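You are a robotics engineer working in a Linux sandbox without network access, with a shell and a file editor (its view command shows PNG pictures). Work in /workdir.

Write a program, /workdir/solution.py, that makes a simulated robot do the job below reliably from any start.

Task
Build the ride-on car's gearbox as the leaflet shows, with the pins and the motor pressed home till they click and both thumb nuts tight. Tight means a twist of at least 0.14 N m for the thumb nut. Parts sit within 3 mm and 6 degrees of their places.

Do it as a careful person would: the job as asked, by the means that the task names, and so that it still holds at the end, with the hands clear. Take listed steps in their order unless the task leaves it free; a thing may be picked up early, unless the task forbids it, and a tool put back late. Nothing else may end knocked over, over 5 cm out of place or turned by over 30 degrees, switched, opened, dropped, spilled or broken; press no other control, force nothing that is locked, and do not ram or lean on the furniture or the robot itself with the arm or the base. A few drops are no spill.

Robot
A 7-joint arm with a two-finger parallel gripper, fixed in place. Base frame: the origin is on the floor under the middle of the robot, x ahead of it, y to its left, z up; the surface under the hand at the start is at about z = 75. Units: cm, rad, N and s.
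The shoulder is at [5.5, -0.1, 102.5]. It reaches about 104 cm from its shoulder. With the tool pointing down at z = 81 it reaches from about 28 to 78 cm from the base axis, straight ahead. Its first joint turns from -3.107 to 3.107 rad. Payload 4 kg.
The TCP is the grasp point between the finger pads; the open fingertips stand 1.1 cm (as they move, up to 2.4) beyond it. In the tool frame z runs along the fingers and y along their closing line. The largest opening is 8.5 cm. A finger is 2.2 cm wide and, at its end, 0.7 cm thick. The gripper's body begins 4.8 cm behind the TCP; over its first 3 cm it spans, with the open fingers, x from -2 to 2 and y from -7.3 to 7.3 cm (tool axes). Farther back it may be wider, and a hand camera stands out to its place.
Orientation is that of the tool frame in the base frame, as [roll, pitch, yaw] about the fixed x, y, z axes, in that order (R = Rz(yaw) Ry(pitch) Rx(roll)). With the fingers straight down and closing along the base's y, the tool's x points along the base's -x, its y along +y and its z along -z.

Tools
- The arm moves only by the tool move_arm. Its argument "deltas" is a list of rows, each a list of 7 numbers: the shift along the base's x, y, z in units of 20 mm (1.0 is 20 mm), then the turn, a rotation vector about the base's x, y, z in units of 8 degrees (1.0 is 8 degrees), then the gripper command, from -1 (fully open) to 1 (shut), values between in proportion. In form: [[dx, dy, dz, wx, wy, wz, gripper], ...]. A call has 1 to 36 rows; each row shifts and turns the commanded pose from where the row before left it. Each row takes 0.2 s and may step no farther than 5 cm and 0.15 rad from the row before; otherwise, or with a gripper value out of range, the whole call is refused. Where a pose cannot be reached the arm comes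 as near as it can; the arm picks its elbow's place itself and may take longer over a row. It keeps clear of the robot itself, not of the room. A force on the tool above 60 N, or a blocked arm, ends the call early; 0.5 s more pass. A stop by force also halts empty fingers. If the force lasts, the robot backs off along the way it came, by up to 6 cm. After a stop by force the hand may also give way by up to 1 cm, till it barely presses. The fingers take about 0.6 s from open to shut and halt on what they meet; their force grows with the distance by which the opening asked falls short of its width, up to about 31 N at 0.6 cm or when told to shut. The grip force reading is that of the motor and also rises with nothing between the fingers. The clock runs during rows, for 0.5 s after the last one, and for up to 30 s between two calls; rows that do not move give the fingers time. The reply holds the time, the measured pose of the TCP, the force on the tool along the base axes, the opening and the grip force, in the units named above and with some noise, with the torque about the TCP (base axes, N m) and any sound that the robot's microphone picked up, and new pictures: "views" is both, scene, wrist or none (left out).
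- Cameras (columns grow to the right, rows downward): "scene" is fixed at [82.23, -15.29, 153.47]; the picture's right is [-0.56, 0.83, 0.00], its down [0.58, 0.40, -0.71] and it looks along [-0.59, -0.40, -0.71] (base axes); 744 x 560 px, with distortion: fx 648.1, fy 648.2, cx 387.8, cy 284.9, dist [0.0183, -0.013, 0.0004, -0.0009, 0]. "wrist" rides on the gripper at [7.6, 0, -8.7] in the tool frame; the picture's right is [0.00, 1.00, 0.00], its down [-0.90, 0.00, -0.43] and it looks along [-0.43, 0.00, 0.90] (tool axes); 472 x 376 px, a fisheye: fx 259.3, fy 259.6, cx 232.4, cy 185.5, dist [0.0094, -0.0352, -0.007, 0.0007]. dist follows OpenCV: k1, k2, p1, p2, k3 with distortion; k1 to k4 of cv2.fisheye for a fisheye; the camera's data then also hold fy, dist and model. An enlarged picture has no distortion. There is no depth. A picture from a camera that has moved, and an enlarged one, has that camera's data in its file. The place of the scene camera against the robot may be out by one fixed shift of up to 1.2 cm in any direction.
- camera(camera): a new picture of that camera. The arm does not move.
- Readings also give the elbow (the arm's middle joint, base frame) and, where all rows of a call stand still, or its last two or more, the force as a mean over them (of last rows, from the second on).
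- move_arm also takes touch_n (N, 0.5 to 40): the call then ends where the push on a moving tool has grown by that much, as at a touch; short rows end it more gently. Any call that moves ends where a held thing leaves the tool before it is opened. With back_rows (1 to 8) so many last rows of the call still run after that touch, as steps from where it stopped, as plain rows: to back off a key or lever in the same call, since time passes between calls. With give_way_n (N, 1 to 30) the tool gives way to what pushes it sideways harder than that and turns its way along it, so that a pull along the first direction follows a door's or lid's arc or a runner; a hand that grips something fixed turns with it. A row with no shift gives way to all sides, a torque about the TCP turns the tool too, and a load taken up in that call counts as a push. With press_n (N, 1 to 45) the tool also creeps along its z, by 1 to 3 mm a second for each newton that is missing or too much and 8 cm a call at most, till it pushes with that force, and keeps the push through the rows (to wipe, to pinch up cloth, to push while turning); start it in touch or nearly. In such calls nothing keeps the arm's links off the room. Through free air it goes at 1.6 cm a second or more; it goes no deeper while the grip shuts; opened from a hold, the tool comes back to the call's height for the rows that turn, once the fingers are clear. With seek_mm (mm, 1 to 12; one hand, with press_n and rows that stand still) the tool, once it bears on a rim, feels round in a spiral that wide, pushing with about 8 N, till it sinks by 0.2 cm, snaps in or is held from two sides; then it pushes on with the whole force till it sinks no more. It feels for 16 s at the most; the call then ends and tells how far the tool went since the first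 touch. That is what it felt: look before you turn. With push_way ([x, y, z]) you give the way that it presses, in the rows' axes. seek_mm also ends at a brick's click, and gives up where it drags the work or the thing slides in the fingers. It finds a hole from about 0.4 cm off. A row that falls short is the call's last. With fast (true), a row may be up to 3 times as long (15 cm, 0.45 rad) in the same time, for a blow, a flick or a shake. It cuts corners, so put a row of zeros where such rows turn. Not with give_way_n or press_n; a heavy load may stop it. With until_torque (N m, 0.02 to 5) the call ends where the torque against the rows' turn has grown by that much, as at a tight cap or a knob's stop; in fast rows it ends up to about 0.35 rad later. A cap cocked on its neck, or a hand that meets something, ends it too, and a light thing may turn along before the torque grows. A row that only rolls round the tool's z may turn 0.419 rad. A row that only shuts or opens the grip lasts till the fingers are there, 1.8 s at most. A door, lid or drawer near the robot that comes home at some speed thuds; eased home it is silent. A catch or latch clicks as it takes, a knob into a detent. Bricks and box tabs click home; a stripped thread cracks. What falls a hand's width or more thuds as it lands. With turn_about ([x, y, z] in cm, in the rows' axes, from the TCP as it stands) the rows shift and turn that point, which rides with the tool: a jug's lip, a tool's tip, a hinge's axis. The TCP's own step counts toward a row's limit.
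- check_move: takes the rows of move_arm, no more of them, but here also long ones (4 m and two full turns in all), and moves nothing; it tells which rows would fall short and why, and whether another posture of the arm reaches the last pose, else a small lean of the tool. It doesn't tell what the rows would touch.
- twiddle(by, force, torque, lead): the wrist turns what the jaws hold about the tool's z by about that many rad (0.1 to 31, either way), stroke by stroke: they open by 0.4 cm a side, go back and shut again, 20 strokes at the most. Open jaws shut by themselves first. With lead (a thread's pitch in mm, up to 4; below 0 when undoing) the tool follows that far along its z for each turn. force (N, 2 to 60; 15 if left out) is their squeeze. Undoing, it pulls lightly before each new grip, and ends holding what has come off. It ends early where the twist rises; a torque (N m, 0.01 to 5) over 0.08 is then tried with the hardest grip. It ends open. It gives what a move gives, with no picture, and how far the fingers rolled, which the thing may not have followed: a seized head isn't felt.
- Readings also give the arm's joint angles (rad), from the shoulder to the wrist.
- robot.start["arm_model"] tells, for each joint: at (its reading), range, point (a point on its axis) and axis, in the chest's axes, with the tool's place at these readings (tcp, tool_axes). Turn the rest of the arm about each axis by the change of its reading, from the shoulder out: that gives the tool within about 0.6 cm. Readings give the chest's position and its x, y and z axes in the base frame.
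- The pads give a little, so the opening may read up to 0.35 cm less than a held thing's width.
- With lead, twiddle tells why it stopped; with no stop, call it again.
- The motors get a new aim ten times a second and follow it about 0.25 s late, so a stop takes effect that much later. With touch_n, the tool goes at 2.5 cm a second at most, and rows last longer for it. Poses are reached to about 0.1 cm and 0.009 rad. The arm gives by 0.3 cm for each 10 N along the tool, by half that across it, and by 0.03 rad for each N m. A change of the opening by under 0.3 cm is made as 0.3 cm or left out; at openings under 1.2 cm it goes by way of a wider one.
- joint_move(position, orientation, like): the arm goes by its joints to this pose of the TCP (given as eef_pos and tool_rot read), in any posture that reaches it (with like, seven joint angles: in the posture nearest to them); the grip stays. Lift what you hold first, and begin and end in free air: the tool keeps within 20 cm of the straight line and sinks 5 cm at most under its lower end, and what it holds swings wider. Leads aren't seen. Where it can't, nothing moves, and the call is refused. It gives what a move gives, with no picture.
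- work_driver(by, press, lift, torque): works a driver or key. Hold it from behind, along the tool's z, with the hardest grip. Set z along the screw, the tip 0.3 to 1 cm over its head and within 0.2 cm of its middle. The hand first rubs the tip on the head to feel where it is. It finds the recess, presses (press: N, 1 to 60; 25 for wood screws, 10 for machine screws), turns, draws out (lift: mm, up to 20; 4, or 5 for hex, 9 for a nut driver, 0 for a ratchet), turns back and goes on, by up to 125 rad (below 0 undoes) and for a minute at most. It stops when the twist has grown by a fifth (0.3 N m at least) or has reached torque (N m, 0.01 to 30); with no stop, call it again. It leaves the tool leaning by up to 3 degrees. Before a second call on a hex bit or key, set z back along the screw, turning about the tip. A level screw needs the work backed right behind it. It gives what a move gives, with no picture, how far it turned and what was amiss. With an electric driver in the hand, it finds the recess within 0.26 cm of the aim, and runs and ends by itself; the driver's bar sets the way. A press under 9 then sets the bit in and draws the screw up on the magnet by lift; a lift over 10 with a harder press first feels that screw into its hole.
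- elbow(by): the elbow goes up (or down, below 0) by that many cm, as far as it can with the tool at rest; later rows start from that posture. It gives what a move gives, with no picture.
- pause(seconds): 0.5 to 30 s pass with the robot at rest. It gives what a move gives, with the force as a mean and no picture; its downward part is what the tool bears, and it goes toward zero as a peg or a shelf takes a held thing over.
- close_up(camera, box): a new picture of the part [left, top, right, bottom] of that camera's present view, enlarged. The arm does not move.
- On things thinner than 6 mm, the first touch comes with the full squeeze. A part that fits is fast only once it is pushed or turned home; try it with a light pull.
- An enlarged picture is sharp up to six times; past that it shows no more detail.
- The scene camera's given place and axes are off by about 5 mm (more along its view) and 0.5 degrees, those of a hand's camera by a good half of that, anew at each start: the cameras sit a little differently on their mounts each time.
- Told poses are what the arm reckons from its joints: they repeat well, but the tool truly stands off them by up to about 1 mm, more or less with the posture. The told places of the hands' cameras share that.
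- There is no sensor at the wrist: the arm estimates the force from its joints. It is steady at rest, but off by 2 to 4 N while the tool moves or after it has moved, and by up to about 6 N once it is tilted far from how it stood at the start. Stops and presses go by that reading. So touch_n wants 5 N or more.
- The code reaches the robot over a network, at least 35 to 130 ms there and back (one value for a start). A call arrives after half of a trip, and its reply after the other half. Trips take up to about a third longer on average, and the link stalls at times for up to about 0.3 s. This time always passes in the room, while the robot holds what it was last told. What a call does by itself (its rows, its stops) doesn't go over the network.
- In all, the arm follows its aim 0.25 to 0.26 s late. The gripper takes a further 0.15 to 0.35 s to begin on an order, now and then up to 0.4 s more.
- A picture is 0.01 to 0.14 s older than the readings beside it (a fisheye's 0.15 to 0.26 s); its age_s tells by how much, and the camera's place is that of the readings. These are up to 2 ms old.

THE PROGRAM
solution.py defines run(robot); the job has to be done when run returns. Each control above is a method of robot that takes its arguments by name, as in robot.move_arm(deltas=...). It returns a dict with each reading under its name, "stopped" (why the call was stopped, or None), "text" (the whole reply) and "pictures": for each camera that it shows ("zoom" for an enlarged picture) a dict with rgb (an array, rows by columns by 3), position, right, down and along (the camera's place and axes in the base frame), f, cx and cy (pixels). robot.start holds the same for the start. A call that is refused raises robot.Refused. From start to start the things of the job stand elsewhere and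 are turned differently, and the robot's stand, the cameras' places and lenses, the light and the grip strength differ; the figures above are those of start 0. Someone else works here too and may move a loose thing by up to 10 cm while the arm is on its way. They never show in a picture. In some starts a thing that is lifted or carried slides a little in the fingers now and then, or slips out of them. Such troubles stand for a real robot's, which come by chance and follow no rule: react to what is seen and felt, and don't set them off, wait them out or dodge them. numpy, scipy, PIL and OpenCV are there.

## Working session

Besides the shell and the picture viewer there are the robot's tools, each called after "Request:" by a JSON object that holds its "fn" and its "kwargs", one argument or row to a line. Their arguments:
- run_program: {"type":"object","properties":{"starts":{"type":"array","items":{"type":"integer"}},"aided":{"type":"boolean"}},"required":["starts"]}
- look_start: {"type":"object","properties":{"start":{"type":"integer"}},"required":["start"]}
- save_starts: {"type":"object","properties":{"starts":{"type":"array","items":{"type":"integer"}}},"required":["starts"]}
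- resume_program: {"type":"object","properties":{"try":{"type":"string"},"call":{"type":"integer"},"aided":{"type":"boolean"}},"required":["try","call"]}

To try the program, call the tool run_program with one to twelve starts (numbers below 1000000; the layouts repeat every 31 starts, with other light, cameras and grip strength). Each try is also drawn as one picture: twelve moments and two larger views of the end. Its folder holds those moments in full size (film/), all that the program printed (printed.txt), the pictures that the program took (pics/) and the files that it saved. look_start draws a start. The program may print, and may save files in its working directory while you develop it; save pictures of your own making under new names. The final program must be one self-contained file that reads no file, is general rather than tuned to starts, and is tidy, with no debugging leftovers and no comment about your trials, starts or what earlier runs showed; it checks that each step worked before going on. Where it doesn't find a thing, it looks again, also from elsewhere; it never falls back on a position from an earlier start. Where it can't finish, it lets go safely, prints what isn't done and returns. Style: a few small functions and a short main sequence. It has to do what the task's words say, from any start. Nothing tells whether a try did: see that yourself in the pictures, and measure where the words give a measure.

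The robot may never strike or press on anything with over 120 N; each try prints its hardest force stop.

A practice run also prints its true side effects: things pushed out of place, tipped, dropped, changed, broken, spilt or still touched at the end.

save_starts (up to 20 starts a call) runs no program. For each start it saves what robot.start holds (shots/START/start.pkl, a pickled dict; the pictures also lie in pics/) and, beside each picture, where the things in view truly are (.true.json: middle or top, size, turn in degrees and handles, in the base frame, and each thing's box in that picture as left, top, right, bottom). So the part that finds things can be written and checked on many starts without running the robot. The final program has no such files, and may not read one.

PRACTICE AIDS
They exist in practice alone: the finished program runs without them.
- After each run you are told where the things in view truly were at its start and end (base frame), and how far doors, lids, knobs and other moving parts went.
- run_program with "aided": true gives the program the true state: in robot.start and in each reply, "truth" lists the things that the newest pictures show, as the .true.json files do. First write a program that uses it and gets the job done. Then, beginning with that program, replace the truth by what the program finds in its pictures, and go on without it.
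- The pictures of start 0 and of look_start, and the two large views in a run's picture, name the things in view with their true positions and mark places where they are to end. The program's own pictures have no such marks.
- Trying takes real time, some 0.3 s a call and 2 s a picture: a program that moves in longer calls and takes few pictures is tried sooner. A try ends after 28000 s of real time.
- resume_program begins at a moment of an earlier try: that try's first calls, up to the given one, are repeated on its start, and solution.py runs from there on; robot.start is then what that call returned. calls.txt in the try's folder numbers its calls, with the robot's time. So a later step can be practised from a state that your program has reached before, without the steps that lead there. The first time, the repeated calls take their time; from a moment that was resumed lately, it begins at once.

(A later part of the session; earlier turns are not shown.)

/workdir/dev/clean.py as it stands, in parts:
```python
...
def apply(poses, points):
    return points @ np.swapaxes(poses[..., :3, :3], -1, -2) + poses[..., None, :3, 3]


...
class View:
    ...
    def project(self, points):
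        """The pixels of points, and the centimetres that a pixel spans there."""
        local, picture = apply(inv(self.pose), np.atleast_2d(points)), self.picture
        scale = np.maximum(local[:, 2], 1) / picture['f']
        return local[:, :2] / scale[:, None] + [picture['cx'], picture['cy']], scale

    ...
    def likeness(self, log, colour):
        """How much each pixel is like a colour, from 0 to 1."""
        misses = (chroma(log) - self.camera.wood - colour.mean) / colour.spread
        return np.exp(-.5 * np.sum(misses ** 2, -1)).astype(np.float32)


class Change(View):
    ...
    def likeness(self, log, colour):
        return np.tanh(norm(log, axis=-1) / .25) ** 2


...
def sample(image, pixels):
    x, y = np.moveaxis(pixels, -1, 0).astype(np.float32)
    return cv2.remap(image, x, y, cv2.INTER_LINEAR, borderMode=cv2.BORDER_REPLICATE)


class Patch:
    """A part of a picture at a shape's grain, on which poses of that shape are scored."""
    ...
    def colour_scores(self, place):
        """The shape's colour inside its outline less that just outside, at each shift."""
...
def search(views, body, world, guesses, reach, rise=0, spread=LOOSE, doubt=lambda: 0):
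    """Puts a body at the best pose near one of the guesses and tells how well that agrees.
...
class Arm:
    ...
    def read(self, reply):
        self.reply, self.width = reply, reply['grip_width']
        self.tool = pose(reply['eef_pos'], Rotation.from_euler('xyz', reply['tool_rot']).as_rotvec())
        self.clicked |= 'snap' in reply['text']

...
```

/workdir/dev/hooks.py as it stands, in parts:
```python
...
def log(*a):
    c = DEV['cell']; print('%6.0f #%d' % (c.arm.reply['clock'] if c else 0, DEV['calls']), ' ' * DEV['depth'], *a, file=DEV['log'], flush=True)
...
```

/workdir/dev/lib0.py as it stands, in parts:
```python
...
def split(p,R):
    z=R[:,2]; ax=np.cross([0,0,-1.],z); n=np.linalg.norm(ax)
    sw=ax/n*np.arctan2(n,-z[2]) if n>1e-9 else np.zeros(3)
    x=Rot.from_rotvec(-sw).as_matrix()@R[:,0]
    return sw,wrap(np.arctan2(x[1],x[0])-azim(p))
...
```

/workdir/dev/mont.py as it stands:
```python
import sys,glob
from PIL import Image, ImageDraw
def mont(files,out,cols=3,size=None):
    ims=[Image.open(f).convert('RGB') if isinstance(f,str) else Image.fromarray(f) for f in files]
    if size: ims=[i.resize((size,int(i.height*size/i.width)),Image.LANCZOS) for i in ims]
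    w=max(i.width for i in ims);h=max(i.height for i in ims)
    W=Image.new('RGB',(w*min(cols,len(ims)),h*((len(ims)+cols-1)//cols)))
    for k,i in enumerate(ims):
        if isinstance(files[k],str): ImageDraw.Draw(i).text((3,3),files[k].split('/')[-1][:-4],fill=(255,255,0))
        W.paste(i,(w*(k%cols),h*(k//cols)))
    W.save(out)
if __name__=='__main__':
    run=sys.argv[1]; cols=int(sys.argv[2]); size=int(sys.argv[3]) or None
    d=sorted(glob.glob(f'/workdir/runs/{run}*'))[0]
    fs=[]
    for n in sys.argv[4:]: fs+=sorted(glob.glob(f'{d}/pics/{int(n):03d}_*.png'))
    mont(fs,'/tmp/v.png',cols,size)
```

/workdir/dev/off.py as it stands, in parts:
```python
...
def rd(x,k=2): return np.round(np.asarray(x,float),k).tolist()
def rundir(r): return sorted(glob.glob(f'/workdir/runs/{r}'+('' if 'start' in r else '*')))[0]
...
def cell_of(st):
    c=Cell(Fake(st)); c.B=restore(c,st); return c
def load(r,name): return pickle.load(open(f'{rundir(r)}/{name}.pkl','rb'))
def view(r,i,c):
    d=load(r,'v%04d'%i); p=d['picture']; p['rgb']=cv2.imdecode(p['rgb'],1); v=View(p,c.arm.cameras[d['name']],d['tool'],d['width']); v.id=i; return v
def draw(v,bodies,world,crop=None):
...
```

```bash
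cd /workdir/dev; cat hooks.py; cat off.py; cat b_col.py; cat b_cov.py; cat b_surv.py; ls ..; ls ../runs 2>/dev/null | tail -30; df -h /workdir | tail -1
```

```text
# ================= dev hooks =================
import re, os, sys, time, pickle, functools, traceback
DEV = dict(t0=time.time(), calls=0, n=0, cell=None, truth={}, depth=0)
def rd(x, k=2): return np.round(np.asarray(x, float), k).tolist()
def log(*a):
    c = DEV['cell']; print('%6.0f #%d' % (c.arm.reply['clock'] if c else 0, DEV['calls']), ' ' * DEV['depth'], *a, file=DEV['log'], flush=True)
class Rec:
    def __init__(s, r): s.r = r; s.start = r.start; s.Refused = r.Refused
    def __getattr__(s, n):
        def f(**k):
            DEV['calls'] += 1
            if DEV['cell'] and (DEV['cell'].arm.reply['clock'] > float(OPT.get('clock', 2800)) or time.time() - DEV['t0'] > float(OPT.get('real', 4800))): raise SystemError('dev cap')
            fault = False; load = DEV['cell'] and DEV['cell'].arm.load
            if n == 'move_arm' and load and 'drop' in OPT and re.search(OPT['drop'], load.name) and len(k['deltas']) > 11 and 'touch_n' not in k and load.name not in DEV.setdefault('dropped', []):
                DEV['dropped'].append(load.name); rng = DEV.setdefault('rng', np.random.default_rng(int(s.start['pictures']['scene']['rgb'].sum()) if s.start['pictures'] else 1))
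                if rng.random() < float(OPT.get('p', 1)):
                    rows = k['deltas'] + [[0] * 6 + [1]] * 6; i = int(rng.integers(0, len(k['deltas']) - 1)); g = 1 - min(DEV['cell'].arm.width + 1.5, 8.5) / 4.25
                    k['deltas'] = (rows[:i] + [row[:6] + [g] for row in rows[i:i + 6]])[:36]; fault = True; log('PRACTICE DROP', load.name, i, 'of', len(rows) - 6)
            try: r = getattr(s.r, n)(**k)
            except s.Refused as e: log('REFUSED', n, e); raise
            if fault: r['stopped'] = 'the held thing left the tool'
            if 'truth' in r:
                for name in {t['name'] for t in r['truth']}: DEV['truth'][name] = (DEV['calls'], [t for t in r['truth'] if t['name'] == name])
                print(DEV['calls'], [(t['name'], t.get('centre'), t.get('tilt'), t.get('yaw')) for t in r['truth']], file=DEV['tf'], flush=True)
            if n != 'close_up':
                ex = [l for l in r['text'].split('\n') if l and not l.startswith(("joints allow", 'clock', 'eef_pos', 'tool_rot', 'force:', 'wrist_torque', 'grip_width', 'grasp_force', 'joint ang', 'elbow', 'chest', 'mean force'))]
                print('%6.0f #%d' % (r['clock'], DEV['calls']), n, len(k.get('deltas', [])), r['eef_pos'], 'F', r['force'], 'w', r['grip_width'], 'q', rd(r['joint angles'], 1), ex, file=DEV['raw'], flush=True)
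                for l in ex:
                    if 'as much as was ask' not in l and 'strokes' not in l: log('!', l[:230])
            return r
        return f
def state(cell):
    return dict(bodies={b.name: (None if b.pose is None else b.pose.copy(), b.held) for b in [cell.board, cell.fittings, cell.case, cell.leaflet] + cell.parts},
                cams={n: (c.pose.copy(), c.wood.copy()) for n, c in cell.arm.cameras.items()}, first=[v.id for v in cell.first_views], todo=[p.name for p in cell.to_do], aim=cell.arm.aim, opening=cell.arm.opening, lenses={n: {**l, 'rgb': np.zeros(l['rgb'].shape[:2] + (0,))} for n, l in cell.arm.lenses.items()}, reply={k: v for k, v in cell.arm.reply.items() if k != 'pictures'})
def restore(cell, st):
    B = {b.name: b for b in [cell.board, cell.fittings, cell.case, cell.leaflet] + cell.parts}
    for n, (p, h) in st['bodies'].items():
        B[n].pose, B[n].held = p, h
        if h: cell.arm.load = B[n]
    for n, (p, w) in st['cams'].items(): cell.arm.cameras[n].pose, cell.arm.cameras[n].wood = p, w
    cell.to_do = [B[n] for n in st['todo']]; cell.arm.aim = st['aim']; cell.arm.opening = st['opening']; cell.arm.lenses = st['lenses']
    return B
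def save(name, obj):
    pickle.dump(obj, open(name + '.pkl', 'wb'))
_zoom = Arm.zoom
def zoom(self, name, target, half):
    vs = _zoom(self, name, target, half)
    for v in vs:
        v.id = DEV['calls']; p = dict(v.picture); p['rgb'] = cv2.imencode('.png', p['rgb'])[1]
        save('v%04d' % v.id, dict(picture=p, name=name, tool=self.tool, width=self.width))
    return vs
Arm.zoom = zoom
_follow = Arm.follow
def follow(self, path, hold=1, **k):
    r = _follow(self, path, hold, **k); print('       dev', rd(difference(self.aim, self.tool)[:3]), rd(np.degrees(difference(self.aim, self.tool)[3:]), 1), file=DEV['raw'], flush=True); return r
Arm.follow = follow
def local(b):
    c = DEV['cell']
    if b.pose is None: return 'None'
    if b.held: return 'hand %s ax %s' % (rd(b.pose[:3, 3]), rd(b.pose[:3, 2], 3))
    T = b.pose if b is c.case or c.case.pose is None else inv(c.case.pose) @ b.pose
    return '%s t%.1f y%.1f' % (rd(T[:3, 3]), np.degrees(tilt(T)), np.degrees(heading_of(T[:, 0] if not b.shape.symmetric or b.seat is None else T[:, 2])))
def truth(b):
    c = DEV['cell']; key = ''.join(x for x in b.name if not x.isdigit()).strip(); T = [(n, t) for k, (n, ts) in DEV['truth'].items() if k.endswith(key) for t in ts if 'centre' in t]
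    if not T or b.pose is None: return ''
    W = b.where(c.arm.tool); m = point(W, b.shape.centre); n, t = min(T, key=lambda x: norm(x[1]['centre'] - m))
    return 'ERR@%d %s tilt %.0f/%s' % (n, rd(m - t['centre'], 1), np.degrees(tilt(W)), t.get('tilt'))
_fit = fit
def fit(views, spreads, world, **k):
    c = DEV['cell']
    if DEV.get('insearch') or c is None: return _fit(views, spreads, world, **k)
    before = state(c); old = {t: t.pose for t in spreads}; _fit(views, spreads, world, **k); DEV['n'] += 1
    nm = lambda t: t.name if isinstance(t, Body) else [n for n, x in c.arm.cameras.items() if x is t][0]
    save('f%03d' % DEV['n'], dict(kind='fit', views=[v.id for v in views], spreads={nm(t): s for t, s in spreads.items()}, k=k, before=before, after=state(c)))
    log('fit%d' % DEV['n'], [v.id for v in views], ' | '.join('%s d%s r%.1f' % (nm(t), rd(difference(old[t], t.pose)[:3]), np.degrees(norm(difference(old[t], t.pose)[3:]))) + (' a%s' % rd([agreement([v], t, world) for v in views]) if isinstance(t, Body) and t.shape is not BOARD else '') for t in spreads))
_search = search
def search(views, body, world, guesses, reach, rise=0, spread=LOOSE, doubt=lambda: 0):
    c = DEV['cell']; before = state(c); DEV['insearch'] = 1; t = time.time()
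    try: s = _search(views, body, world, guesses, reach, rise, spread, doubt)
    finally: DEV['insearch'] = 0
    DEV['n'] += 1
    save('f%03d' % DEV['n'], dict(kind='search', views=[v.id for v in views], body=body.name, guesses=guesses, reach=reach, rise=rise, k={}, change=isinstance(views[0], Change), before=before, after=state(c), score=s))
    log('search%d' % DEV['n'], body.name, [v.id for v in views], 'score %.2f' % s, local(body), '%.1fs' % (time.time() - t))
    return s
def traced(name, show=None):
    f = globals()[name]
    def g(*a, **k):
        t = time.time()
        try: r = f(*a, **k)
        except Setback as e: log(name, 'SETBACK', e); raise
        if show: log(name, show(r, *a), '(%.0fs)' % (time.time() - t) if time.time() - t > 3 and name in ('choose_grasp', 'survey') else '')
        return r
    globals()[name] = g
def gtxt(r, cell, part):
    if r.tool is None: return 'none'
    T = part.pose @ r.tool
    return '%s cost %.2f lean %.0f slant %.0f w %.1f at %s twist %.0f' % (part.name, r.cost, np.degrees(np.pi - tilt(r.tool)), np.degrees(np.pi - tilt(T)), r.width, rd(r.tool[:3, 3]), np.degrees(posture(T)[6]))
traced('choose_grasp', gtxt)
traced('lower', lambda r, arm, part, d, f: '%.2f of %.2f off %s lag %.2f F %s%s' % (r, d, rd((part.where(arm.tool)[:3, 3] - mouth_of(part))[:2]), arm.lag, arm.reply['force'], ' CLICK' * arm.clicked))
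traced('dragging', lambda r, c, p: r)
traced('measure_gap', lambda r, c, p, v: local(p) + ' ' + truth(p))
traced('inspect', lambda r, c, p: '%s %s %s %s' % (r, p.name, local(p), truth(p)))
traced('check', lambda r, c, p: '%s left %.2f off %s' % (local(p), p.seat.travel - depth_of(p, None), rd((p.pose[:3, 3] - mouth_of(p))[:2])) + ' ' + truth(p))
traced('pick', lambda r, c, p: 'w %.2f %s' % (c.arm.width, local(p)))
traced('leads', lambda r, c, v, p: p.name + ' ' + str([(round(float(s), 2), rd(point(inv(c.case.pose), x)[:2], 0)) for s, x in r]))
traced('set_down', lambda r, c, p: local(p))
traced('measure_case', lambda r, c: '%s %s he %s' % (r, local(c.case), rd(difference(np.eye(4), c.arm.cameras['wrist'].pose), 3)))
traced('survey', lambda r, c, v, p: p.name + ' ' + str([None if x is None else rd(point(inv(c.case.pose), x[:3, 3]), 0) for x in r[:4]]))
traced('attempt', lambda r, c, p: '%s %s' % (p.name, 'HOME' if r else 'not home'))
_install = install
def install(cell, part):
    save('s_%s' % part.name.replace(' ', ''), state(cell)); log('=====', part.name)
    if part.name == OPT.get('stop'): raise Setback('dev stop')
    _install(cell, part)
_Cell = Cell
def Cell(robot):
    if OPT.get('resume'): robot.start = {**robot.start, 'pictures': {}}
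    DEV['cell'] = _Cell(robot); return DEV['cell']
_prepare = prepare
def prepare(cell):
    if OPT.get('resume'):
        st = pickle.load(open(OPT['resume'], 'rb')); restore(cell, st)
        for i in st.get('first', []):
            d = pickle.load(open(os.path.dirname(OPT['resume']) + '/v%04d.pkl' % i, 'rb')); d['picture']['rgb'] = cv2.imdecode(d['picture']['rgb'], 1)
            cell.first_views.append(View(d['picture'], cell.arm.cameras['wrist'], d['tool'], d['width'])); cell.first_views[-1].id = i
    else: _prepare(cell)
_run = run
def run(robot):
    DEV['log'] = open('log.txt', 'w'); DEV['raw'] = open('raw.txt', 'w'); DEV['tf'] = open('truth.txt', 'w'); t = time.time()
    try: _run(Rec(robot))
    except Exception: log(traceback.format_exc()); raise
    finally: log('end, real %.0f s' % (time.time() - t), 'TODO', [p.name for p in DEV['cell'].to_do]); save('s_end', state(DEV['cell']))
"offline helpers"
import sys,glob,pickle,os,time,numpy as np,cv2
os.system('cat /workdir/dev/src/*.py > /workdir/dev/clean.py')
sys.path[:0]=['/workdir/dev','/workdir']
from clean import *
import clean
from mont import mont
_h=open('/workdir/dev/hooks.py').read(); exec(_h[_h.index('def state'):_h.index('def save')])
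def rd(x,k=2): return np.round(np.asarray(x,float),k).tolist()
def rundir(r): return sorted(glob.glob(f'/workdir/runs/{r}'+('' if 'start' in r else '*')))[0]
class Fake:
    def __init__(s,st): s.start={**st['reply'],'pictures':st['lenses']}
def cell_of(st):
    c=Cell(Fake(st)); c.B=restore(c,st); return c
def load(r,name): return pickle.load(open(f'{rundir(r)}/{name}.pkl','rb'))
def view(r,i,c):
    d=load(r,'v%04d'%i); p=d['picture']; p['rgb']=cv2.imdecode(p['rgb'],1); v=View(p,c.arm.cameras[d['name']],d['tool'],d['width']); v.id=i; return v
def draw(v,bodies,world,crop=None):
    im=v.picture['rgb'].copy()
    for b,col in zip(bodies,[(255,0,255),(0,255,255),(255,255,0)]*9):
        if b.pose is None: continue
        T=b.where(v.tool); l,n=v.edges(b.shape,T,[w for w in world if w is not b])
        for p in v.project(apply(T,l))[0] if len(l) else []: cv2.circle(im,tuple(np.round(p*16).astype(int)),11,col,-1,cv2.LINE_AA,4)
    if crop:
        (u,),(s,)=v.project(point(bodies[0].where(v.tool),bodies[0].shape.centre)); h=int(crop/s); im=cv2.getRectSubPix(im,(2*h,2*h),tuple(map(float,u))); im=cv2.resize(im,(472,472))
    h,w=im.shape[:2]
    return im if w==472 else cv2.resize(im[:,(w-h)//2:(w+h)//2],(472,472),interpolation=cv2.INTER_AREA)
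def show(r,n,when='after',crop=None):
    f=load(r,'f%03d'%n); c=cell_of(f[when]); bs=[c.B[k] for k in (f['spreads'] if f['kind']=='fit' else [f['body']]) if k in c.B]
    return [draw(view(r,i,c),bs,c.world,crop) for i in f['views']]
if __name__=='__main__':
    ims=[]; 
    for a in sys.argv[3:]:
        if 'start' in a: r=a
        else: ims+=show(r,int(a))
    mont(ims,'/tmp/v.png',int(sys.argv[1]),int(sys.argv[2]) or None)
from off import *
import re
from multiprocessing import Pool
def parts(V,p,c):
    o=[b for b in c.world if b is not p]; r=[]
    for v in V:
        P=Patch(v,p.shape,p.centre,0,o); k=P.slack
        r.append((P.edge_scores(p.shape,p.pose)[k,k],P.colour_scores(p.pose)[k,k]))
    return np.array(r)
def job(r):
    try: L=open(rundir(r)+'/log.txt').read().split('\n')
    except: return []
    out=[]
    for i,l in enumerate(L):
        m=re.search(r'inspect (\w+) (.*?) \[.*ERR@\d+ (\[.*?\]) tilt (\d+)/(\d+)',l)
        if m and 'pin' not in m.group(2):
            j=i
            while 'search' not in L[j]: j-=1
            k=j; best=None
            while 'search' in L[k] and L[k].split('#')[1][:4]==L[j].split('#')[1][:4]:
                if L[k].split('[')[1].count(',')==2:
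                    s=float(re.search(r'score (\S+)',L[k]).group(1))
                    if best is None or s>best[0]: best=(s,int(re.search(r'search(\d+)',L[k]).group(1)))
                k-=1
            f=load(r,'f%03d'%best[1]); c=cell_of(f['after']); p=c.B[m.group(2)]; V=[view(r,k,c) for k in f['views']]
            out.append((r,best[1],p.name,m.group(1),norm(eval(m.group(3))),int(m.group(4)),int(m.group(5)),parts(V,p,c)))
    return out
if __name__=='__main__':
    R=sum(Pool(2).map(job,[os.path.basename(d) for d in sorted(glob.glob('/workdir/runs/02[245]*'))],1),[]); pickle.dump(R,open('/tmp/col.pkl','wb'))
from off import *
import re
from multiprocessing import Pool
def job(r):
    L=open(rundir(r)+'/log.txt').read().split('\n'); out=[]
    for i,l in enumerate(L):
        if re.search('inspect \w+ cover',l):
            j=i
            while 'search' not in L[j]: j-=1
            while 'search' in L[j-1] and L[j-1].split('#')[1][:4]==L[j].split('#')[1][:4]: j-=1
            f=load(r,'f%03d'%int(re.search(r'search(\d+)',L[j]).group(1))); c=cell_of(f['before']); p=c.cover; V=[view(r,k,c) for k in f['views']]; t=time.time()
            s=examine(c,p,V,p.centre,[2]); T=inv(c.case.pose)@p.pose; fit(V, {p: (.3, .3, .3, .1, .1, .1)}, c.world, reaches=(.1, .07, .05, .05))
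            if tilt(p.pose)<.2: straighten(V,p,c.world)
            T=inv(c.case.pose)@p.pose
            out.append('%s %.2f %s t%.1f y%.1f %.0fs | %s'%(r,s,rd(T[:3,3]),np.degrees(tilt(T)),np.degrees(heading_of(T[:,0])),time.time()-t,l.split('cover')[1]))
    print('\n'.join(out),flush=True)
if __name__=='__main__': Pool(2).map(job,[os.path.basename(d) for d in sorted(glob.glob('/workdir/runs/'+sys.argv[1]+'*'))],1)
from b_insp import *
def job(r):
    D=load(r,'data'); c=cell_of(D['state']); views=[view(r,i,c) for i in D['overview']]; out=[]
    for pin, hole in zip(c.pins, RACK): pin.pose = c.board.pose @ pose((*hole, 0))
    for p in c.parts[4:]:
        t=time.time(); n=[]
        def cnt(*a,**k): n.append(examine(*a,**k)); return n[-1]
        clean.examine=cnt
        p.pose=survey(c,views,p)[0]
        T=[np.array(d['truth']['centre']) for k,d in D['parts'].items() if k.rstrip(' 12')==p.name.rstrip(' 12')]
        e=99 if p.pose is None else min(norm(p.centre-x) for x in T); out.append(('%.1f'%e if e<1.5 else 'BAD(%s %.0f)'%(p.name,e))+'/%d/%.0fs'%(len(n),time.time()-t))
    print(r[9:],*out,rd(sorted(n)[::-1][:4]),flush=True)
if __name__=='__main__': Pool(2).map(job,RUNS,1)
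dev
pics
runs
shots
solution.py
start0
tools_list.py
022_start40
022_start42
022_start46
022_start47
022_start49
023_start37
024_start32
024_start34
024_start35
024_start36
024_start41
024_start43
024_start44
024_start45
024_start48
024_start50
024_start62
024_start64
025_start67
025_start68
025_start69
025_start70
025_start71
025_start73
025_start77
025_start78
025_start80
025_start81
025_start93
025_start95
/dev/vda        252G  8.8G   73G  11% /
```

```bash
cd /workdir/dev; cp -r src src_025; cat > b_hue.py <<'EOF'
from off import *
import re
from multiprocessing import Pool
def hue(views, body):
    shape=body.shape
    paint=np.concatenate([.75*(h-h.mean(0))+h.mean(0) for painted,h in shape.hulls if painted])
    pts=apply(body.pose,paint)
    return [float(v.likeness(sample(v.log,v.project(pts)[0][None]),shape.colour).mean()) for v in views]
def job(r):
    try: L=open(rundir(r)+'/log.txt').read().split('\n')
    except: return []
    out=[]
    for i,l in enumerate(L):
        m=re.search(r'inspect (\w+) (.*?) \[.*ERR@\d+ (\[.*?\]) tilt (\d+)/(\d+)',l)
        if m and 'pin' not in m.group(2):
            j=i
            while 'search' not in L[j]: j-=1
            k=j; best=None
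            while 'search' in L[k] and L[k].split('#')[1][:4]==L[j].split('#')[1][:4]:
                if L[k].split('[')[1].count(',')==2:
                    s=float(re.search(r'score (\S+)',L[k]).group(1))
                    if best is None or s>best[0]: best=(s,int(re.search(r'search(\d+)',L[k]).group(1)))
                k-=1
            f=load(r,'f%03d'%best[1]); c=cell_of(f['after']); p=c.B[m.group(2)]; V=[view(r,k,c) for k in f['views']]
            o=[b for b in c.world if b is not p]; col=[]
            for v in V:
                P=Patch(v,p.shape,p.centre,0,o); col.append(P.colour_scores(p.pose)[P.slack,P.slack])
            out.append((r,best[1],p.name,m.group(1),round(best[0],2),round(norm(eval(m.group(3))),1),int(m.group(4)),int(m.group(5)),rd(hue(V,p)),rd(col)))
    return out
if __name__=='__main__':
    R=sum(Pool(2).map(job,[os.path.basename(d) for d in sorted(glob.glob('/workdir/runs/02[45]*'))],1),[])
    for n in sorted({x[2] for x in R}): print(n,'true hue', sorted(max(x[8]) for x in R if x[2]==n and x[5]<.7)[:6])
    for x in R:
        if x[5]>=.7 or x[4]<.85: print(*x)
EOF
OMP_NUM_THREADS=1 python3 b_hue.py
```

```text
blue gear true hue [0.63, 0.74, 0.75, 0.76, 0.78, 0.79]
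cover true hue [0.77, 0.79, 0.8, 0.8, 0.8, 0.81]
green gear true hue [0.74, 0.76, 0.8, 0.81, 0.83, 0.83]
motor true hue [0.49, 0.54, 0.54, 0.55, 0.57, 0.57]
orange gear true hue [0.54, 0.58, 0.58, 0.61, 0.62, 0.62]
output gear true hue [0.82, 0.89, 0.9, 0.9, 0.9, 0.9]
thumb nut 1 true hue [0.75, 0.76, 0.76, 0.78, 0.8, 0.8]
thumb nut 2 true hue [0.74, 0.78, 0.78, 0.8, 0.8, 0.81]
024_start32 137 orange gear False 0.14 6.3 104 0 [0.0, 0.0, 0.0] [-0.0, 0.0, -0.0]
024_start34 133 blue gear False 0.28 6.7 64 0 [0.0, 0.0, 0.0] [-0.0, 0.0, 0.0]
024_start34 174 cover False 0.58 1.2 1 0 [0.72, 0.75, 0.63] [0.28, 0.37, 0.26]
024_start36 63 motor False 0.3 33.9 51 48 [0.02, 0.03, 0.07] [-0.04, -0.07, 0.02]
025_start67 60 motor True 0.72 0.2 52 48 [0.7, 0.61, 0.61] [0.49, 0.47, 0.46]
025_start70 151 thumb nut 1 False -0.11 4.8 125 180 [0.02, 0.03, 0.02] [0.0, 0.0, -0.0]
025_start71 127 blue gear False 0.5 0.2 125 115 [0.63, 0.54, 0.52] [0.52, 0.6, 0.44]
025_start71 134 blue gear True 0.73 0.2 65 115 [0.73, 0.74, 0.74] [0.64, 0.68, 0.65]
025_start71 140 blue gear True 0.74 0.1 115 115 [0.78, 0.72, 0.77] [0.69, 0.68, 0.68]
025_start71 146 blue gear True 0.74 0.1 116 115 [0.79, 0.71, 0.75] [0.69, 0.67, 0.69]
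025_start71 150 blue gear True 0.74 0.1 115 115 [0.73, 0.69, 0.76] [0.65, 0.66, 0.68]
025_start71 155 blue gear True 0.74 0.1 116 115 [0.7, 0.7, 0.75] [0.65, 0.67, 0.68]
025_start71 193 green gear False 0.38 113.4 9 90 [0.0, 0.0, 0.0] [-0.0, -0.0, -0.0]
025_start71 205 green gear False 0.77 117.3 73 90 [0.0, 0.0, 0.0] [-0.0, 0.0, -0.0]
025_start71 216 green gear False 0.51 116.3 101 90 [0.0, 0.0, 0.0] [0.0, 0.0, -0.0]
025_start71 229 green gear False 0.5 108.7 64 90 [0.0, 0.0, 0.0] [0.0, -0.0, 0.0]
025_start71 241 green gear False 0.44 109.5 104 90 [0.0, 0.0, 0.0] [-0.0, -0.0, 0.0]
025_start71 252 green gear False 0.6 117.3 92 90 [0.0, 0.0, 0.0] [-0.0, -0.0, -0.0]
025_start71 257 green gear False 0.39 117.6 103 90 [0.01, 0.01, 0.01] [-0.0, -0.0, 0.0]
025_start71 261 green gear False 0.51 119.0 88 90 [0.01, 0.01, 0.01] [0.0, 0.0, 0.0]
025_start71 264 green gear False 0.45 117.7 64 90 [0.01, 0.01, 0.01] [-0.0, 0.0, 0.0]
025_start71 267 green gear False 0.42 109.0 120 90 [0.01, 0.01, 0.01] [-0.0, 0.0, 0.0]
025_start71 278 green gear False 0.41 116.8 102 90 [0.01, 0.01, 0.01] [-0.0, -0.0, 0.0]
025_start71 281 green gear False 0.43 109.4 75 90 [0.01, 0.01, 0.01] [-0.0, -0.0, 0.0]
025_start71 287 green gear False 0.37 97.2 61 90 [0.01, 0.01, 0.01] [-0.0, 0.0, 0.0]
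025_start71 293 green gear False 0.53 120.6 66 90 [0.0, 0.01, 0.01] [-0.0, -0.0, 0.0]
025_start71 298 green gear False 0.41 111.2 92 90 [0.01, 0.01, 0.01] [-0.0, -0.0, 0.0]
025_start71 306 green gear False 0.37 132.0 99 90 [0.0, 0.0, 0.0] [0.0, -0.0, 0.0]
025_start71 315 green gear False 0.61 131.3 50 90 [0.01, 0.01, 0.0] [0.0, -0.0, -0.0]
025_start71 318 green gear False 0.66 100.3 108 90 [0.01, 0.01, 0.01] [-0.0, -0.0, -0.0]
025_start71 323 green gear False 0.35 129.0 78 90 [0.0, 0.0, 0.0] [-0.0, 0.0, 0.0]
025_start71 331 green gear False 0.29 98.9 89 90 [0.0, 0.01, 0.01] [-0.0, -0.0, -0.0]
025_start71 336 green gear False 0.41 119.9 89 90 [0.01, 0.01, 0.01] [-0.0, -0.0, -0.0]
025_start71 340 green gear False 0.45 92.4 116 90 [0.0, 0.0, 0.0] [-0.0, -0.0, 0.0]
025_start71 344 green gear False 0.41 104.3 78 90 [0.01, 0.01, 0.01] [-0.0, 0.0, 0.0]
025_start71 347 green gear True 0.7 89.8 77 90 [0.01, 0.01, 0.0] [0.0, -0.0, -0.0]
025_start71 350 green gear False 0.65 89.7 77 90 [0.01, 0.0, 0.01] [0.0, -0.0, -0.0]
025_start71 353 green gear False 0.61 89.7 76 90 [0.01, 0.01, 0.0] [0.0, -0.0, -0.0]
025_start71 356 green gear False 0.67 90.0 77 90 [0.01, 0.01, 0.0] [0.0, -0.0, -0.0]
025_start71 369 green gear False 0.47 99.4 94 90 [0.01, 0.01, 0.01] [0.0, 0.0, 0.0]
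025_start71 382 green gear False 0.58 109.2 87 90 [0.01, 0.01, 0.01] [0.0, 0.0, 0.0]
025_start71 401 green gear False 0.48 108.7 65 90 [0.0, 0.0, 0.0] [0.0, -0.0, 0.0]
025_start73 129 output gear False 0.76 1.3 117 62 [0.78, 0.76, 0.72] [0.56, 0.41, 0.48]
025_start73 136 output gear False 0.53 31.9 65 62 [0.0, 0.0, 0.0] [-0.0, -0.0, -0.0]
025_start73 149 output gear False 0.38 9.4 63 62 [0.18, 0.3, 0.23] [0.02, 0.11, 0.05]
025_start73 162 output gear False 0.51 7.4 65 62 [0.02, 0.08, 0.35] [0.01, -0.0, 0.07]
025_start73 174 output gear False 0.36 9.7 63 62 [0.22, 0.32, 0.15] [0.03, 0.12, 0.04]
025_start73 192 output gear False 0.29 10.9 92 62 [0.05, 0.14, 0.31] [0.06, 0.13, 0.12]
025_start73 211 output gear False 0.45 7.4 92 62 [0.0, 0.0, 0.13] [-0.01, -0.01, 0.02]
025_start73 215 output gear False 0.66 20.2 64 62 [0.01, 0.0, 0.18] [-0.0, -0.0, -0.01]
025_start73 225 output gear False 0.54 20.1 66 62 [0.29, 0.59, 0.21] [0.0, 0.16, -0.15]
025_start73 233 output gear False 0.44 22.5 78 62 [0.0, 0.0, 0.0] [-0.02, -0.0, 0.0]
025_start73 243 output gear False 0.55 22.2 66 62 [0.01, 0.01, 0.0] [0.0, -0.0, -0.0]
025_start73 248 output gear False 0.54 22.3 64 62 [0.0, 0.01, 0.0] [0.0, -0.0, -0.0]
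025_start73 252 output gear True 0.8 22.5 96 62 [0.68, 0.46, 0.49] [0.19, 0.14, 0.32]
025_start73 255 output gear True 0.75 22.6 94 62 [0.69, 0.48, 0.48] [0.17, 0.14, 0.33]
025_start73 258 output gear False 0.65 22.2 94 62 [0.73, 0.53, 0.47] [0.21, 0.16, 0.32]
025_start77 149 cover False 0.13 15.6 3 1 [0.1, 0.08, 0.08] [0.02, 0.03, 0.03]
025_start78 97 blue gear True 0.83 0.1 115 115 [0.76, 0.8, 0.87] [0.71, 0.71, 0.79]
025_start78 119 orange gear False 0.5 7.1 103 150 [0.0, 0.0, 0.0] [-0.0, -0.0, 0.0]
025_start78 123 orange gear False 0.65 0.4 156 150 [0.38, 0.59, 0.61] [0.39, 0.64, 0.58]
025_start78 134 orange gear False 0.49 6.1 65 150 [0.0, 0.0, 0.0] [-0.0, -0.0, 0.0]
025_start78 146 orange gear False 0.48 7.0 103 150 [0.0, 0.0, 0.01] [-0.0, -0.0, 0.0]
025_start78 158 orange gear False 0.52 16.0 101 150 [0.0, 0.0, 0.01] [0.0, 0.0, 0.0]
025_start78 163 orange gear False 0.68 0.2 157 150 [0.34, 0.58, 0.55] [0.38, 0.68, 0.54]
025_start78 174 orange gear False 0.51 9.5 92 150 [0.0, 0.0, 0.0] [-0.0, -0.0, 0.0]
025_start78 186 orange gear False 0.39 11.0 76 150 [0.0, 0.0, 0.0] [-0.0, 0.0, -0.0]
025_start78 190 orange gear False 0.68 0.2 155 150 [0.36, 0.58, 0.62] [0.4, 0.67, 0.61]
025_start78 200 orange gear False 0.48 16.3 102 150 [0.0, 0.0, 0.0] [0.0, 0.0, 0.0]
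025_start78 205 orange gear False 0.5 5.1 103 150 [0.0, 0.0, 0.0] [0.0, -0.01, 0.0]
025_start78 217 orange gear False 0.59 25.4 87 150 [0.0, 0.0, 0.0] [-0.0, -0.0, -0.0]
025_start78 229 orange gear False 0.43 29.4 94 150 [0.0, 0.0, 0.0] [-0.0, 0.0, 0.0]
025_start78 233 orange gear False 0.51 25.3 88 150 [0.0, 0.0, 0.0] [-0.0, -0.0, -0.0]
025_start78 237 orange gear True 0.72 14.6 77 150 [0.0, 0.0, 0.0] [0.0, -0.0, -0.0]
025_start78 240 orange gear False 0.64 12.7 78 150 [0.0, 0.0, 0.0] [0.0, -0.0, -0.0]
025_start78 242 orange gear False 0.62 0.2 148 150 [0.34, 0.66, 0.56] [0.39, 0.7, 0.63]
025_start78 246 orange gear True 1.01 18.0 94 150 [0.0, 0.0, 0.0] [-0.0, 0.0, 0.0]
025_start78 249 orange gear True 0.94 18.4 93 150 [0.0, 0.0, 0.0] [-0.0, 0.0, 0.0]
025_start78 252 orange gear True 0.94 18.6 93 150 [0.0, 0.0, 0.0] [-0.0, 0.0, 0.0]
025_start78 255 orange gear True 0.99 18.6 95 150 [0.0, 0.0, 0.0] [-0.0, 0.0, 0.0]
025_start78 258 orange gear True 0.9 17.2 94 150 [0.0, 0.0, 0.0] [0.0, 0.0, 0.0]
025_start78 261 orange gear True 0.72 16.9 93 150 [0.0, 0.0, 0.0] [0.0, 0.0, 0.0]
025_start78 264 orange gear True 0.75 17.1 93 150 [0.0, 0.0, 0.0] [-0.0, 0.0, 0.0]
025_start78 267 orange gear True 0.79 17.0 94 150 [0.0, 0.0, 0.0] [-0.0, 0.0, 0.0]
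025_start80 93 output gear False 0.38 9.6 91 24 [0.18, 0.17, 0.14] [0.03, -0.02, -0.01]
025_start80 125 orange gear False 0.3 8.8 62 0 [0.01, 0.0, 0.0] [0.0, 0.0, -0.0]
025_start80 192 thumb nut 2 False 0.26 7.6 98 0 [0.01, 0.01, 0.01] [-0.0, 0.0, 0.0]
025_start80 202 thumb nut 2 False 0.1 37.8 124 0 [0.65, 0.61, 0.55] [0.32, 0.23, 0.23]
025_start81 146 output gear False 0.21 8.5 91 0 [0.0, 0.0, 0.0] [0.0, -0.07, 0.0]
025_start81 180 blue gear False 0.32 16.3 65 0 [0.02, 0.01, 0.01] [0.0, 0.0, -0.0]
025_start81 216 green gear False 0.54 0.3 157 180 [0.62, 0.46, 0.76] [0.61, 0.55, 0.71]
025_start81 227 green gear False 0.59 0.2 166 180 [0.74, 0.12, 0.47] [0.53, -0.09, 0.13]
025_start81 238 green gear False 0.65 0.4 10 180 [0.67, 0.49, 0.83] [0.7, 0.52, 0.76]
025_start81 251 green gear False 0.51 11.2 101 180 [0.0, 0.0, 0.0] [0.0, 0.0, -0.0]
025_start81 262 green gear False 0.63 0.4 9 180 [0.62, 0.48, 0.85] [0.64, 0.53, 0.78]
025_start81 275 green gear False 0.59 9.7 104 180 [0.0, 0.0, 0.0] [-0.0, -0.0, -0.0]
025_start81 279 green gear False 0.46 16.4 101 180 [0.01, 0.01, 0.01] [-0.0, -0.0, 0.0]
025_start81 282 green gear False 0.64 15.7 73 180 [0.01, 0.01, 0.01] [-0.0, -0.0, -0.0]
025_start81 294 green gear False 0.48 12.0 69 180 [0.0, 0.0, 0.0] [-0.0, -0.0, 0.0]
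025_start81 299 green gear False 0.48 15.3 78 180 [0.01, 0.01, 0.0] [-0.0, -0.0, -0.0]
025_start81 302 green gear False 0.47 22.0 92 180 [0.01, 0.01, 0.01] [0.0, 0.0, -0.0]
025_start81 309 green gear False 0.5 14.6 88 180 [0.01, 0.01, 0.01] [0.0, 0.0, 0.0]
025_start81 314 green gear False 0.35 17.0 117 180 [0.01, 0.01, 0.01] [-0.0, 0.0, 0.0]
025_start81 318 green gear True 0.74 22.4 93 180 [0.0, 0.01, 0.01] [-0.0, -0.0, -0.0]
025_start81 321 green gear False 0.65 21.7 81 180 [0.01, 0.01, 0.01] [-0.0, 0.0, 0.0]
025_start81 328 green gear False 0.6 0.2 171 180 [0.82, 0.55, 0.84] [0.77, 0.52, 0.8]
025_start81 334 green gear False 0.57 23.2 81 180 [0.01, 0.01, 0.01] [-0.0, 0.0, 0.0]
025_start81 338 green gear False 0.64 23.8 79 180 [0.01, 0.01, 0.01] [-0.0, 0.0, 0.0]
025_start81 347 green gear False 0.57 40.9 69 180 [0.0, 0.0, 0.0] [0.0, -0.0, -0.0]
025_start81 350 green gear False 0.65 15.7 73 180 [0.01, 0.01, 0.01] [-0.0, -0.0, -0.0]
025_start81 363 green gear False 0.61 0.4 9 180 [0.62, 0.44, 0.83] [0.66, 0.53, 0.77]
025_start81 372 green gear True 0.93 16.8 79 180 [0.01, 0.01, 0.01] [-0.0, -0.0, -0.0]
025_start81 375 green gear False 0.54 16.3 76 180 [0.01, 0.01, 0.01] [-0.0, -0.0, -0.0]
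025_start81 381 green gear False 0.64 0.4 8 180 [0.67, 0.5, 0.81] [0.71, 0.54, 0.77]
025_start81 387 green gear False 0.55 18.4 77 180 [0.01, 0.01, 0.01] [-0.0, -0.0, -0.0]
025_start81 391 green gear True 0.76 16.6 79 180 [0.01, 0.01, 0.01] [-0.0, -0.0, -0.0]
025_start81 394 green gear False 0.66 17.0 76 180 [0.01, 0.01, 0.0] [-0.0, -0.0, -0.0]
025_start81 401 green gear False 0.61 0.4 9 180 [0.7, 0.49, 0.84] [0.67, 0.53, 0.79]
025_start81 409 green gear False 0.4 18.9 63 180 [0.01, 0.01, 0.01] [-0.0, 0.0, 0.0]
025_start81 412 green gear True 0.7 29.9 77 180 [0.01, 0.0, 0.01] [0.0, -0.0, -0.0]
025_start81 415 green gear False 0.58 30.5 76 180 [0.01, 0.0, 0.01] [0.0, -0.0, -0.0]
025_start81 421 green gear False 0.6 0.3 9 180 [0.64, 0.52, 0.8] [0.64, 0.52, 0.76]
025_start93 124 output gear False 0.26 11.3 116 0 [0.0, 0.0, 0.0] [-0.0, -0.06, -0.0]
025_start93 170 green gear False 0.24 5.5 119 0 [0.0, 0.0, 0.0] [0.0, 0.0, 0.0]
025_start93 209 thumb nut 1 False 0.14 9.1 39 0 [0.02, 0.02, 0.02] [0.0, -0.0, 0.0]
025_start93 220 thumb nut 1 False 0.5 40.8 77 0 [0.01, 0.01, 0.0] [0.0, -0.0, -0.0]
025_start93 222 thumb nut 1 False 0.4 2.5 62 0 [0.18, 0.71, 0.02] [-0.08, 0.5, -0.08]
025_start93 223 thumb nut 1 False -0.46 36.2 0 0 [0.84, 0.54, 0.87] [0.32, 0.19, 0.42]
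025_start93 227 thumb nut 1 False 0.23 5.6 76 0 [0.01, 0.01, 0.01] [0.0, 0.0, 0.0]
025_start93 237 thumb nut 1 False 0.62 7.6 75 0 [0.02, 0.02, 0.01] [-0.0, -0.0, -0.0]
025_start93 243 thumb nut 1 False 0.51 4.2 108 0 [0.01, 0.01, 0.01] [-0.01, -0.01, 0.0]
025_start93 259 thumb nut 1 False 0.31 21.9 101 0 [0.02, 0.02, 0.01] [0.0, -0.0, -0.0]
025_start93 265 thumb nut 1 False 0.3 23.0 100 0 [0.02, 0.02, 0.01] [0.0, 0.0, -0.0]
025_start93 275 thumb nut 1 False 0.44 14.8 90 0 [0.01, 0.01, 0.02] [-0.0, -0.0, 0.0]
025_start93 283 thumb nut 1 False 0.37 2.3 39 0 [0.83, 0.53, 0.28] [0.63, 0.11, -0.02]
025_start93 295 thumb nut 1 False 0.39 14.2 91 0 [0.02, 0.01, 0.02] [0.0, -0.0, 0.0]
025_start93 305 thumb nut 1 False 0.49 6.0 77 0 [0.01, 0.02, 0.01] [-0.0, -0.0, -0.0]
025_start93 330 thumb nut 1 False 0.36 26.2 101 0 [0.02, 0.02, 0.01] [-0.0, -0.0, -0.0]
025_start93 333 thumb nut 1 False 0.38 26.8 108 0 [0.01, 0.01, 0.01] [-0.0, -0.0, -0.0]
025_start93 336 thumb nut 1 False 0.45 27.0 103 0 [0.01, 0.01, 0.01] [-0.0, -0.0, 0.0]
025_start93 340 thumb nut 1 False 0.53 23.0 94 0 [0.02, 0.02, 0.02] [0.0, 0.0, 0.0]
025_start93 346 thumb nut 1 False 0.47 38.3 64 0 [0.0, 0.01, 0.01] [-0.0, -0.0, 0.0]
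025_start93 352 thumb nut 1 True 0.84 39.0 64 0 [0.0, 0.0, 0.0] [-0.0, -0.0, -0.0]
025_start93 354 thumb nut 1 False 0.67 39.2 104 0 [0.0, 0.01, 0.0] [-0.0, -0.0, -0.0]
025_start93 365 thumb nut 1 False 0.63 37.4 104 0 [0.01, 0.01, 0.01] [-0.03, -0.02, -0.0]
025_start93 367 thumb nut 1 False 0.48 36.0 63 0 [0.25, 0.13, 0.72] [-0.04, -0.09, 0.22]
025_start93 369 thumb nut 1 False 0.47 4.6 105 0 [0.01, 0.01, 0.01] [-0.01, -0.01, 0.0]
025_start93 372 thumb nut 1 True 0.74 37.5 117 0 [0.0, 0.0, 0.0] [-0.0, -0.0, 0.0]
025_start93 374 thumb nut 1 True 0.92 39.2 64 0 [0.0, 0.0, 0.0] [-0.0, -0.0, -0.0]
025_start93 376 thumb nut 1 False 0.67 38.6 79 0 [0.0, 0.0, 0.0] [-0.0, -0.0, -0.0]
025_start93 390 thumb nut 1 False 0.42 36.9 53 0 [0.11, 0.13, 0.19] [-0.12, -0.03, 0.06]
025_start93 391 thumb nut 1 False 0.34 39.0 87 0 [0.26, 0.13, 0.15] [0.32, 0.28, 0.26]
025_start93 393 thumb nut 1 False 0.37 1.9 93 0 [0.87, 0.38, 0.67] [0.64, 0.09, 0.31]
025_start93 396 thumb nut 1 True 0.78 37.8 115 0 [0.0, 0.0, 0.0] [-0.0, -0.0, 0.0]
025_start93 398 thumb nut 1 True 0.76 39.4 63 0 [0.0, 0.0, 0.0] [-0.0, -0.0, -0.0]
025_start93 400 thumb nut 1 False 0.66 39.4 103 0 [0.01, 0.01, 0.0] [-0.0, -0.0, -0.0]
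025_start93 411 thumb nut 1 False 0.58 40.2 77 0 [0.01, 0.01, 0.01] [0.0, 0.0, -0.0]
025_start93 413 thumb nut 1 False 0.46 1.6 1 0 [0.82, 0.52, 0.65] [0.69, 0.13, 0.32]
025_start93 414 thumb nut 1 False -0.56 36.2 26 0 [0.83, 0.54, 0.88] [0.27, 0.17, 0.37]
025_start93 417 thumb nut 1 True 0.72 38.4 125 0 [0.0, 0.0, 0.0] [-0.0, -0.0, -0.0]
025_start93 419 thumb nut 1 True 0.71 39.8 66 0 [0.0, 0.0, 0.0] [-0.0, -0.0, -0.0]
025_start93 422 thumb nut 1 False 0.6 39.3 116 0 [0.0, 0.0, 0.0] [-0.0, -0.0, 0.0]
025_start93 428 thumb nut 1 False 0.49 41.8 103 0 [0.01, 0.01, 0.01] [-0.0, -0.0, -0.0]
025_start93 430 thumb nut 1 False 0.43 4.3 110 0 [0.7, 0.81, 0.21] [0.59, 0.6, 0.11]
025_start95 99 blue gear False 0.16 89.3 62 0 [0.0, 0.0, 0.0] [-0.0, -0.0, -0.0]
025_start95 102 blue gear True 0.7 89.8 96 0 [0.0, 0.0, 0.0] [-0.0, -0.0, -0.0]
025_start95 106 blue gear True 0.76 89.9 92 0 [0.0, 0.0, 0.0] [-0.0, -0.0, -0.0]
025_start95 109 blue gear False 0.56 89.5 91 0 [0.0, 0.0, 0.0] [-0.0, -0.0, -0.0]
025_start95 111 blue gear False 0.66 89.8 96 0 [0.0, 0.0, 0.0] [-0.0, -0.0, -0.0]
025_start95 114 blue gear False 0.68 90.4 96 0 [0.0, 0.0, 0.0] [-0.0, -0.0, -0.0]
025_start95 118 blue gear False 0.7 86.6 104 0 [0.0, 0.0, 0.0] [0.0, 0.0, -0.0]
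025_start95 122 blue gear False 0.54 89.3 92 0 [0.0, 0.0, 0.0] [-0.0, -0.0, -0.0]
025_start95 128 blue gear False 0.54 94.9 178 0 [0.0, 0.0, 0.0] [-0.0, -0.0, -0.0]
025_start95 138 blue gear False 0.54 92.9 102 0 [0.01, 0.01, 0.0] [0.0, 0.0, -0.01]
025_start95 147 blue gear False 0.3 84.9 91 0 [0.0, 0.0, 0.0] [0.0, 0.0, 0.0]
025_start95 155 blue gear False 0.55 94.9 178 0 [0.0, 0.0, 0.0] [-0.0, -0.0, -0.0]
025_start95 166 blue gear False 0.59 91.5 65 0 [0.01, 0.01, 0.0] [0.0, -0.0, -0.0]
025_start95 177 blue gear False 0.49 98.1 91 0 [0.0, 0.0, 0.01] [-0.0, -0.01, -0.01]
025_start95 192 blue gear False 0.53 96.0 75 0 [0.01, 0.02, 0.01] [0.01, 0.01, 0.0]
025_start95 198 blue gear False 0.79 86.7 104 0 [0.0, 0.0, 0.0] [0.0, 0.0, -0.0]
025_start95 211 blue gear False 0.45 92.5 67 0 [0.01, 0.01, 0.0] [-0.0, -0.01, -0.01]
025_start95 216 blue gear True 0.82 106.7 94 0 [0.0, 0.0, 0.0] [-0.0, -0.0, 0.0]
025_start95 219 blue gear True 0.86 105.1 80 0 [0.0, 0.0, 0.0] [-0.0, -0.0, -0.0]
```

```bash
cd /workdir/dev; cat > t_a.py <<'EOF'
from off import *
ims=[]
for r,n in (('025_start81',328),('025_start78',242),('025_start73',129)):
    f=load(r,'f%03d'%n); c=cell_of(f['after']); p=c.B[f['body']]
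    V=[view(r,i,c) for i in f['views']]
    ims+=[draw(v,[p],c.world,p.shape.radius+1.5) for v in V[:1]]
    T=p.pose
    for v in V:
        (u,),(s,)=v.project(p.centre); h=int((p.shape.radius+1.5)/s); ims.append(cv2.resize(cv2.getRectSubPix(v.picture['rgb'],(2*h,2*h),tuple(map(float,u))),(472,472)))
mont(ims,'/tmp/v.png',4,380)
EOF
OMP_NUM_THREADS=1 python3 t_a.py
```

```text
(no output)
```

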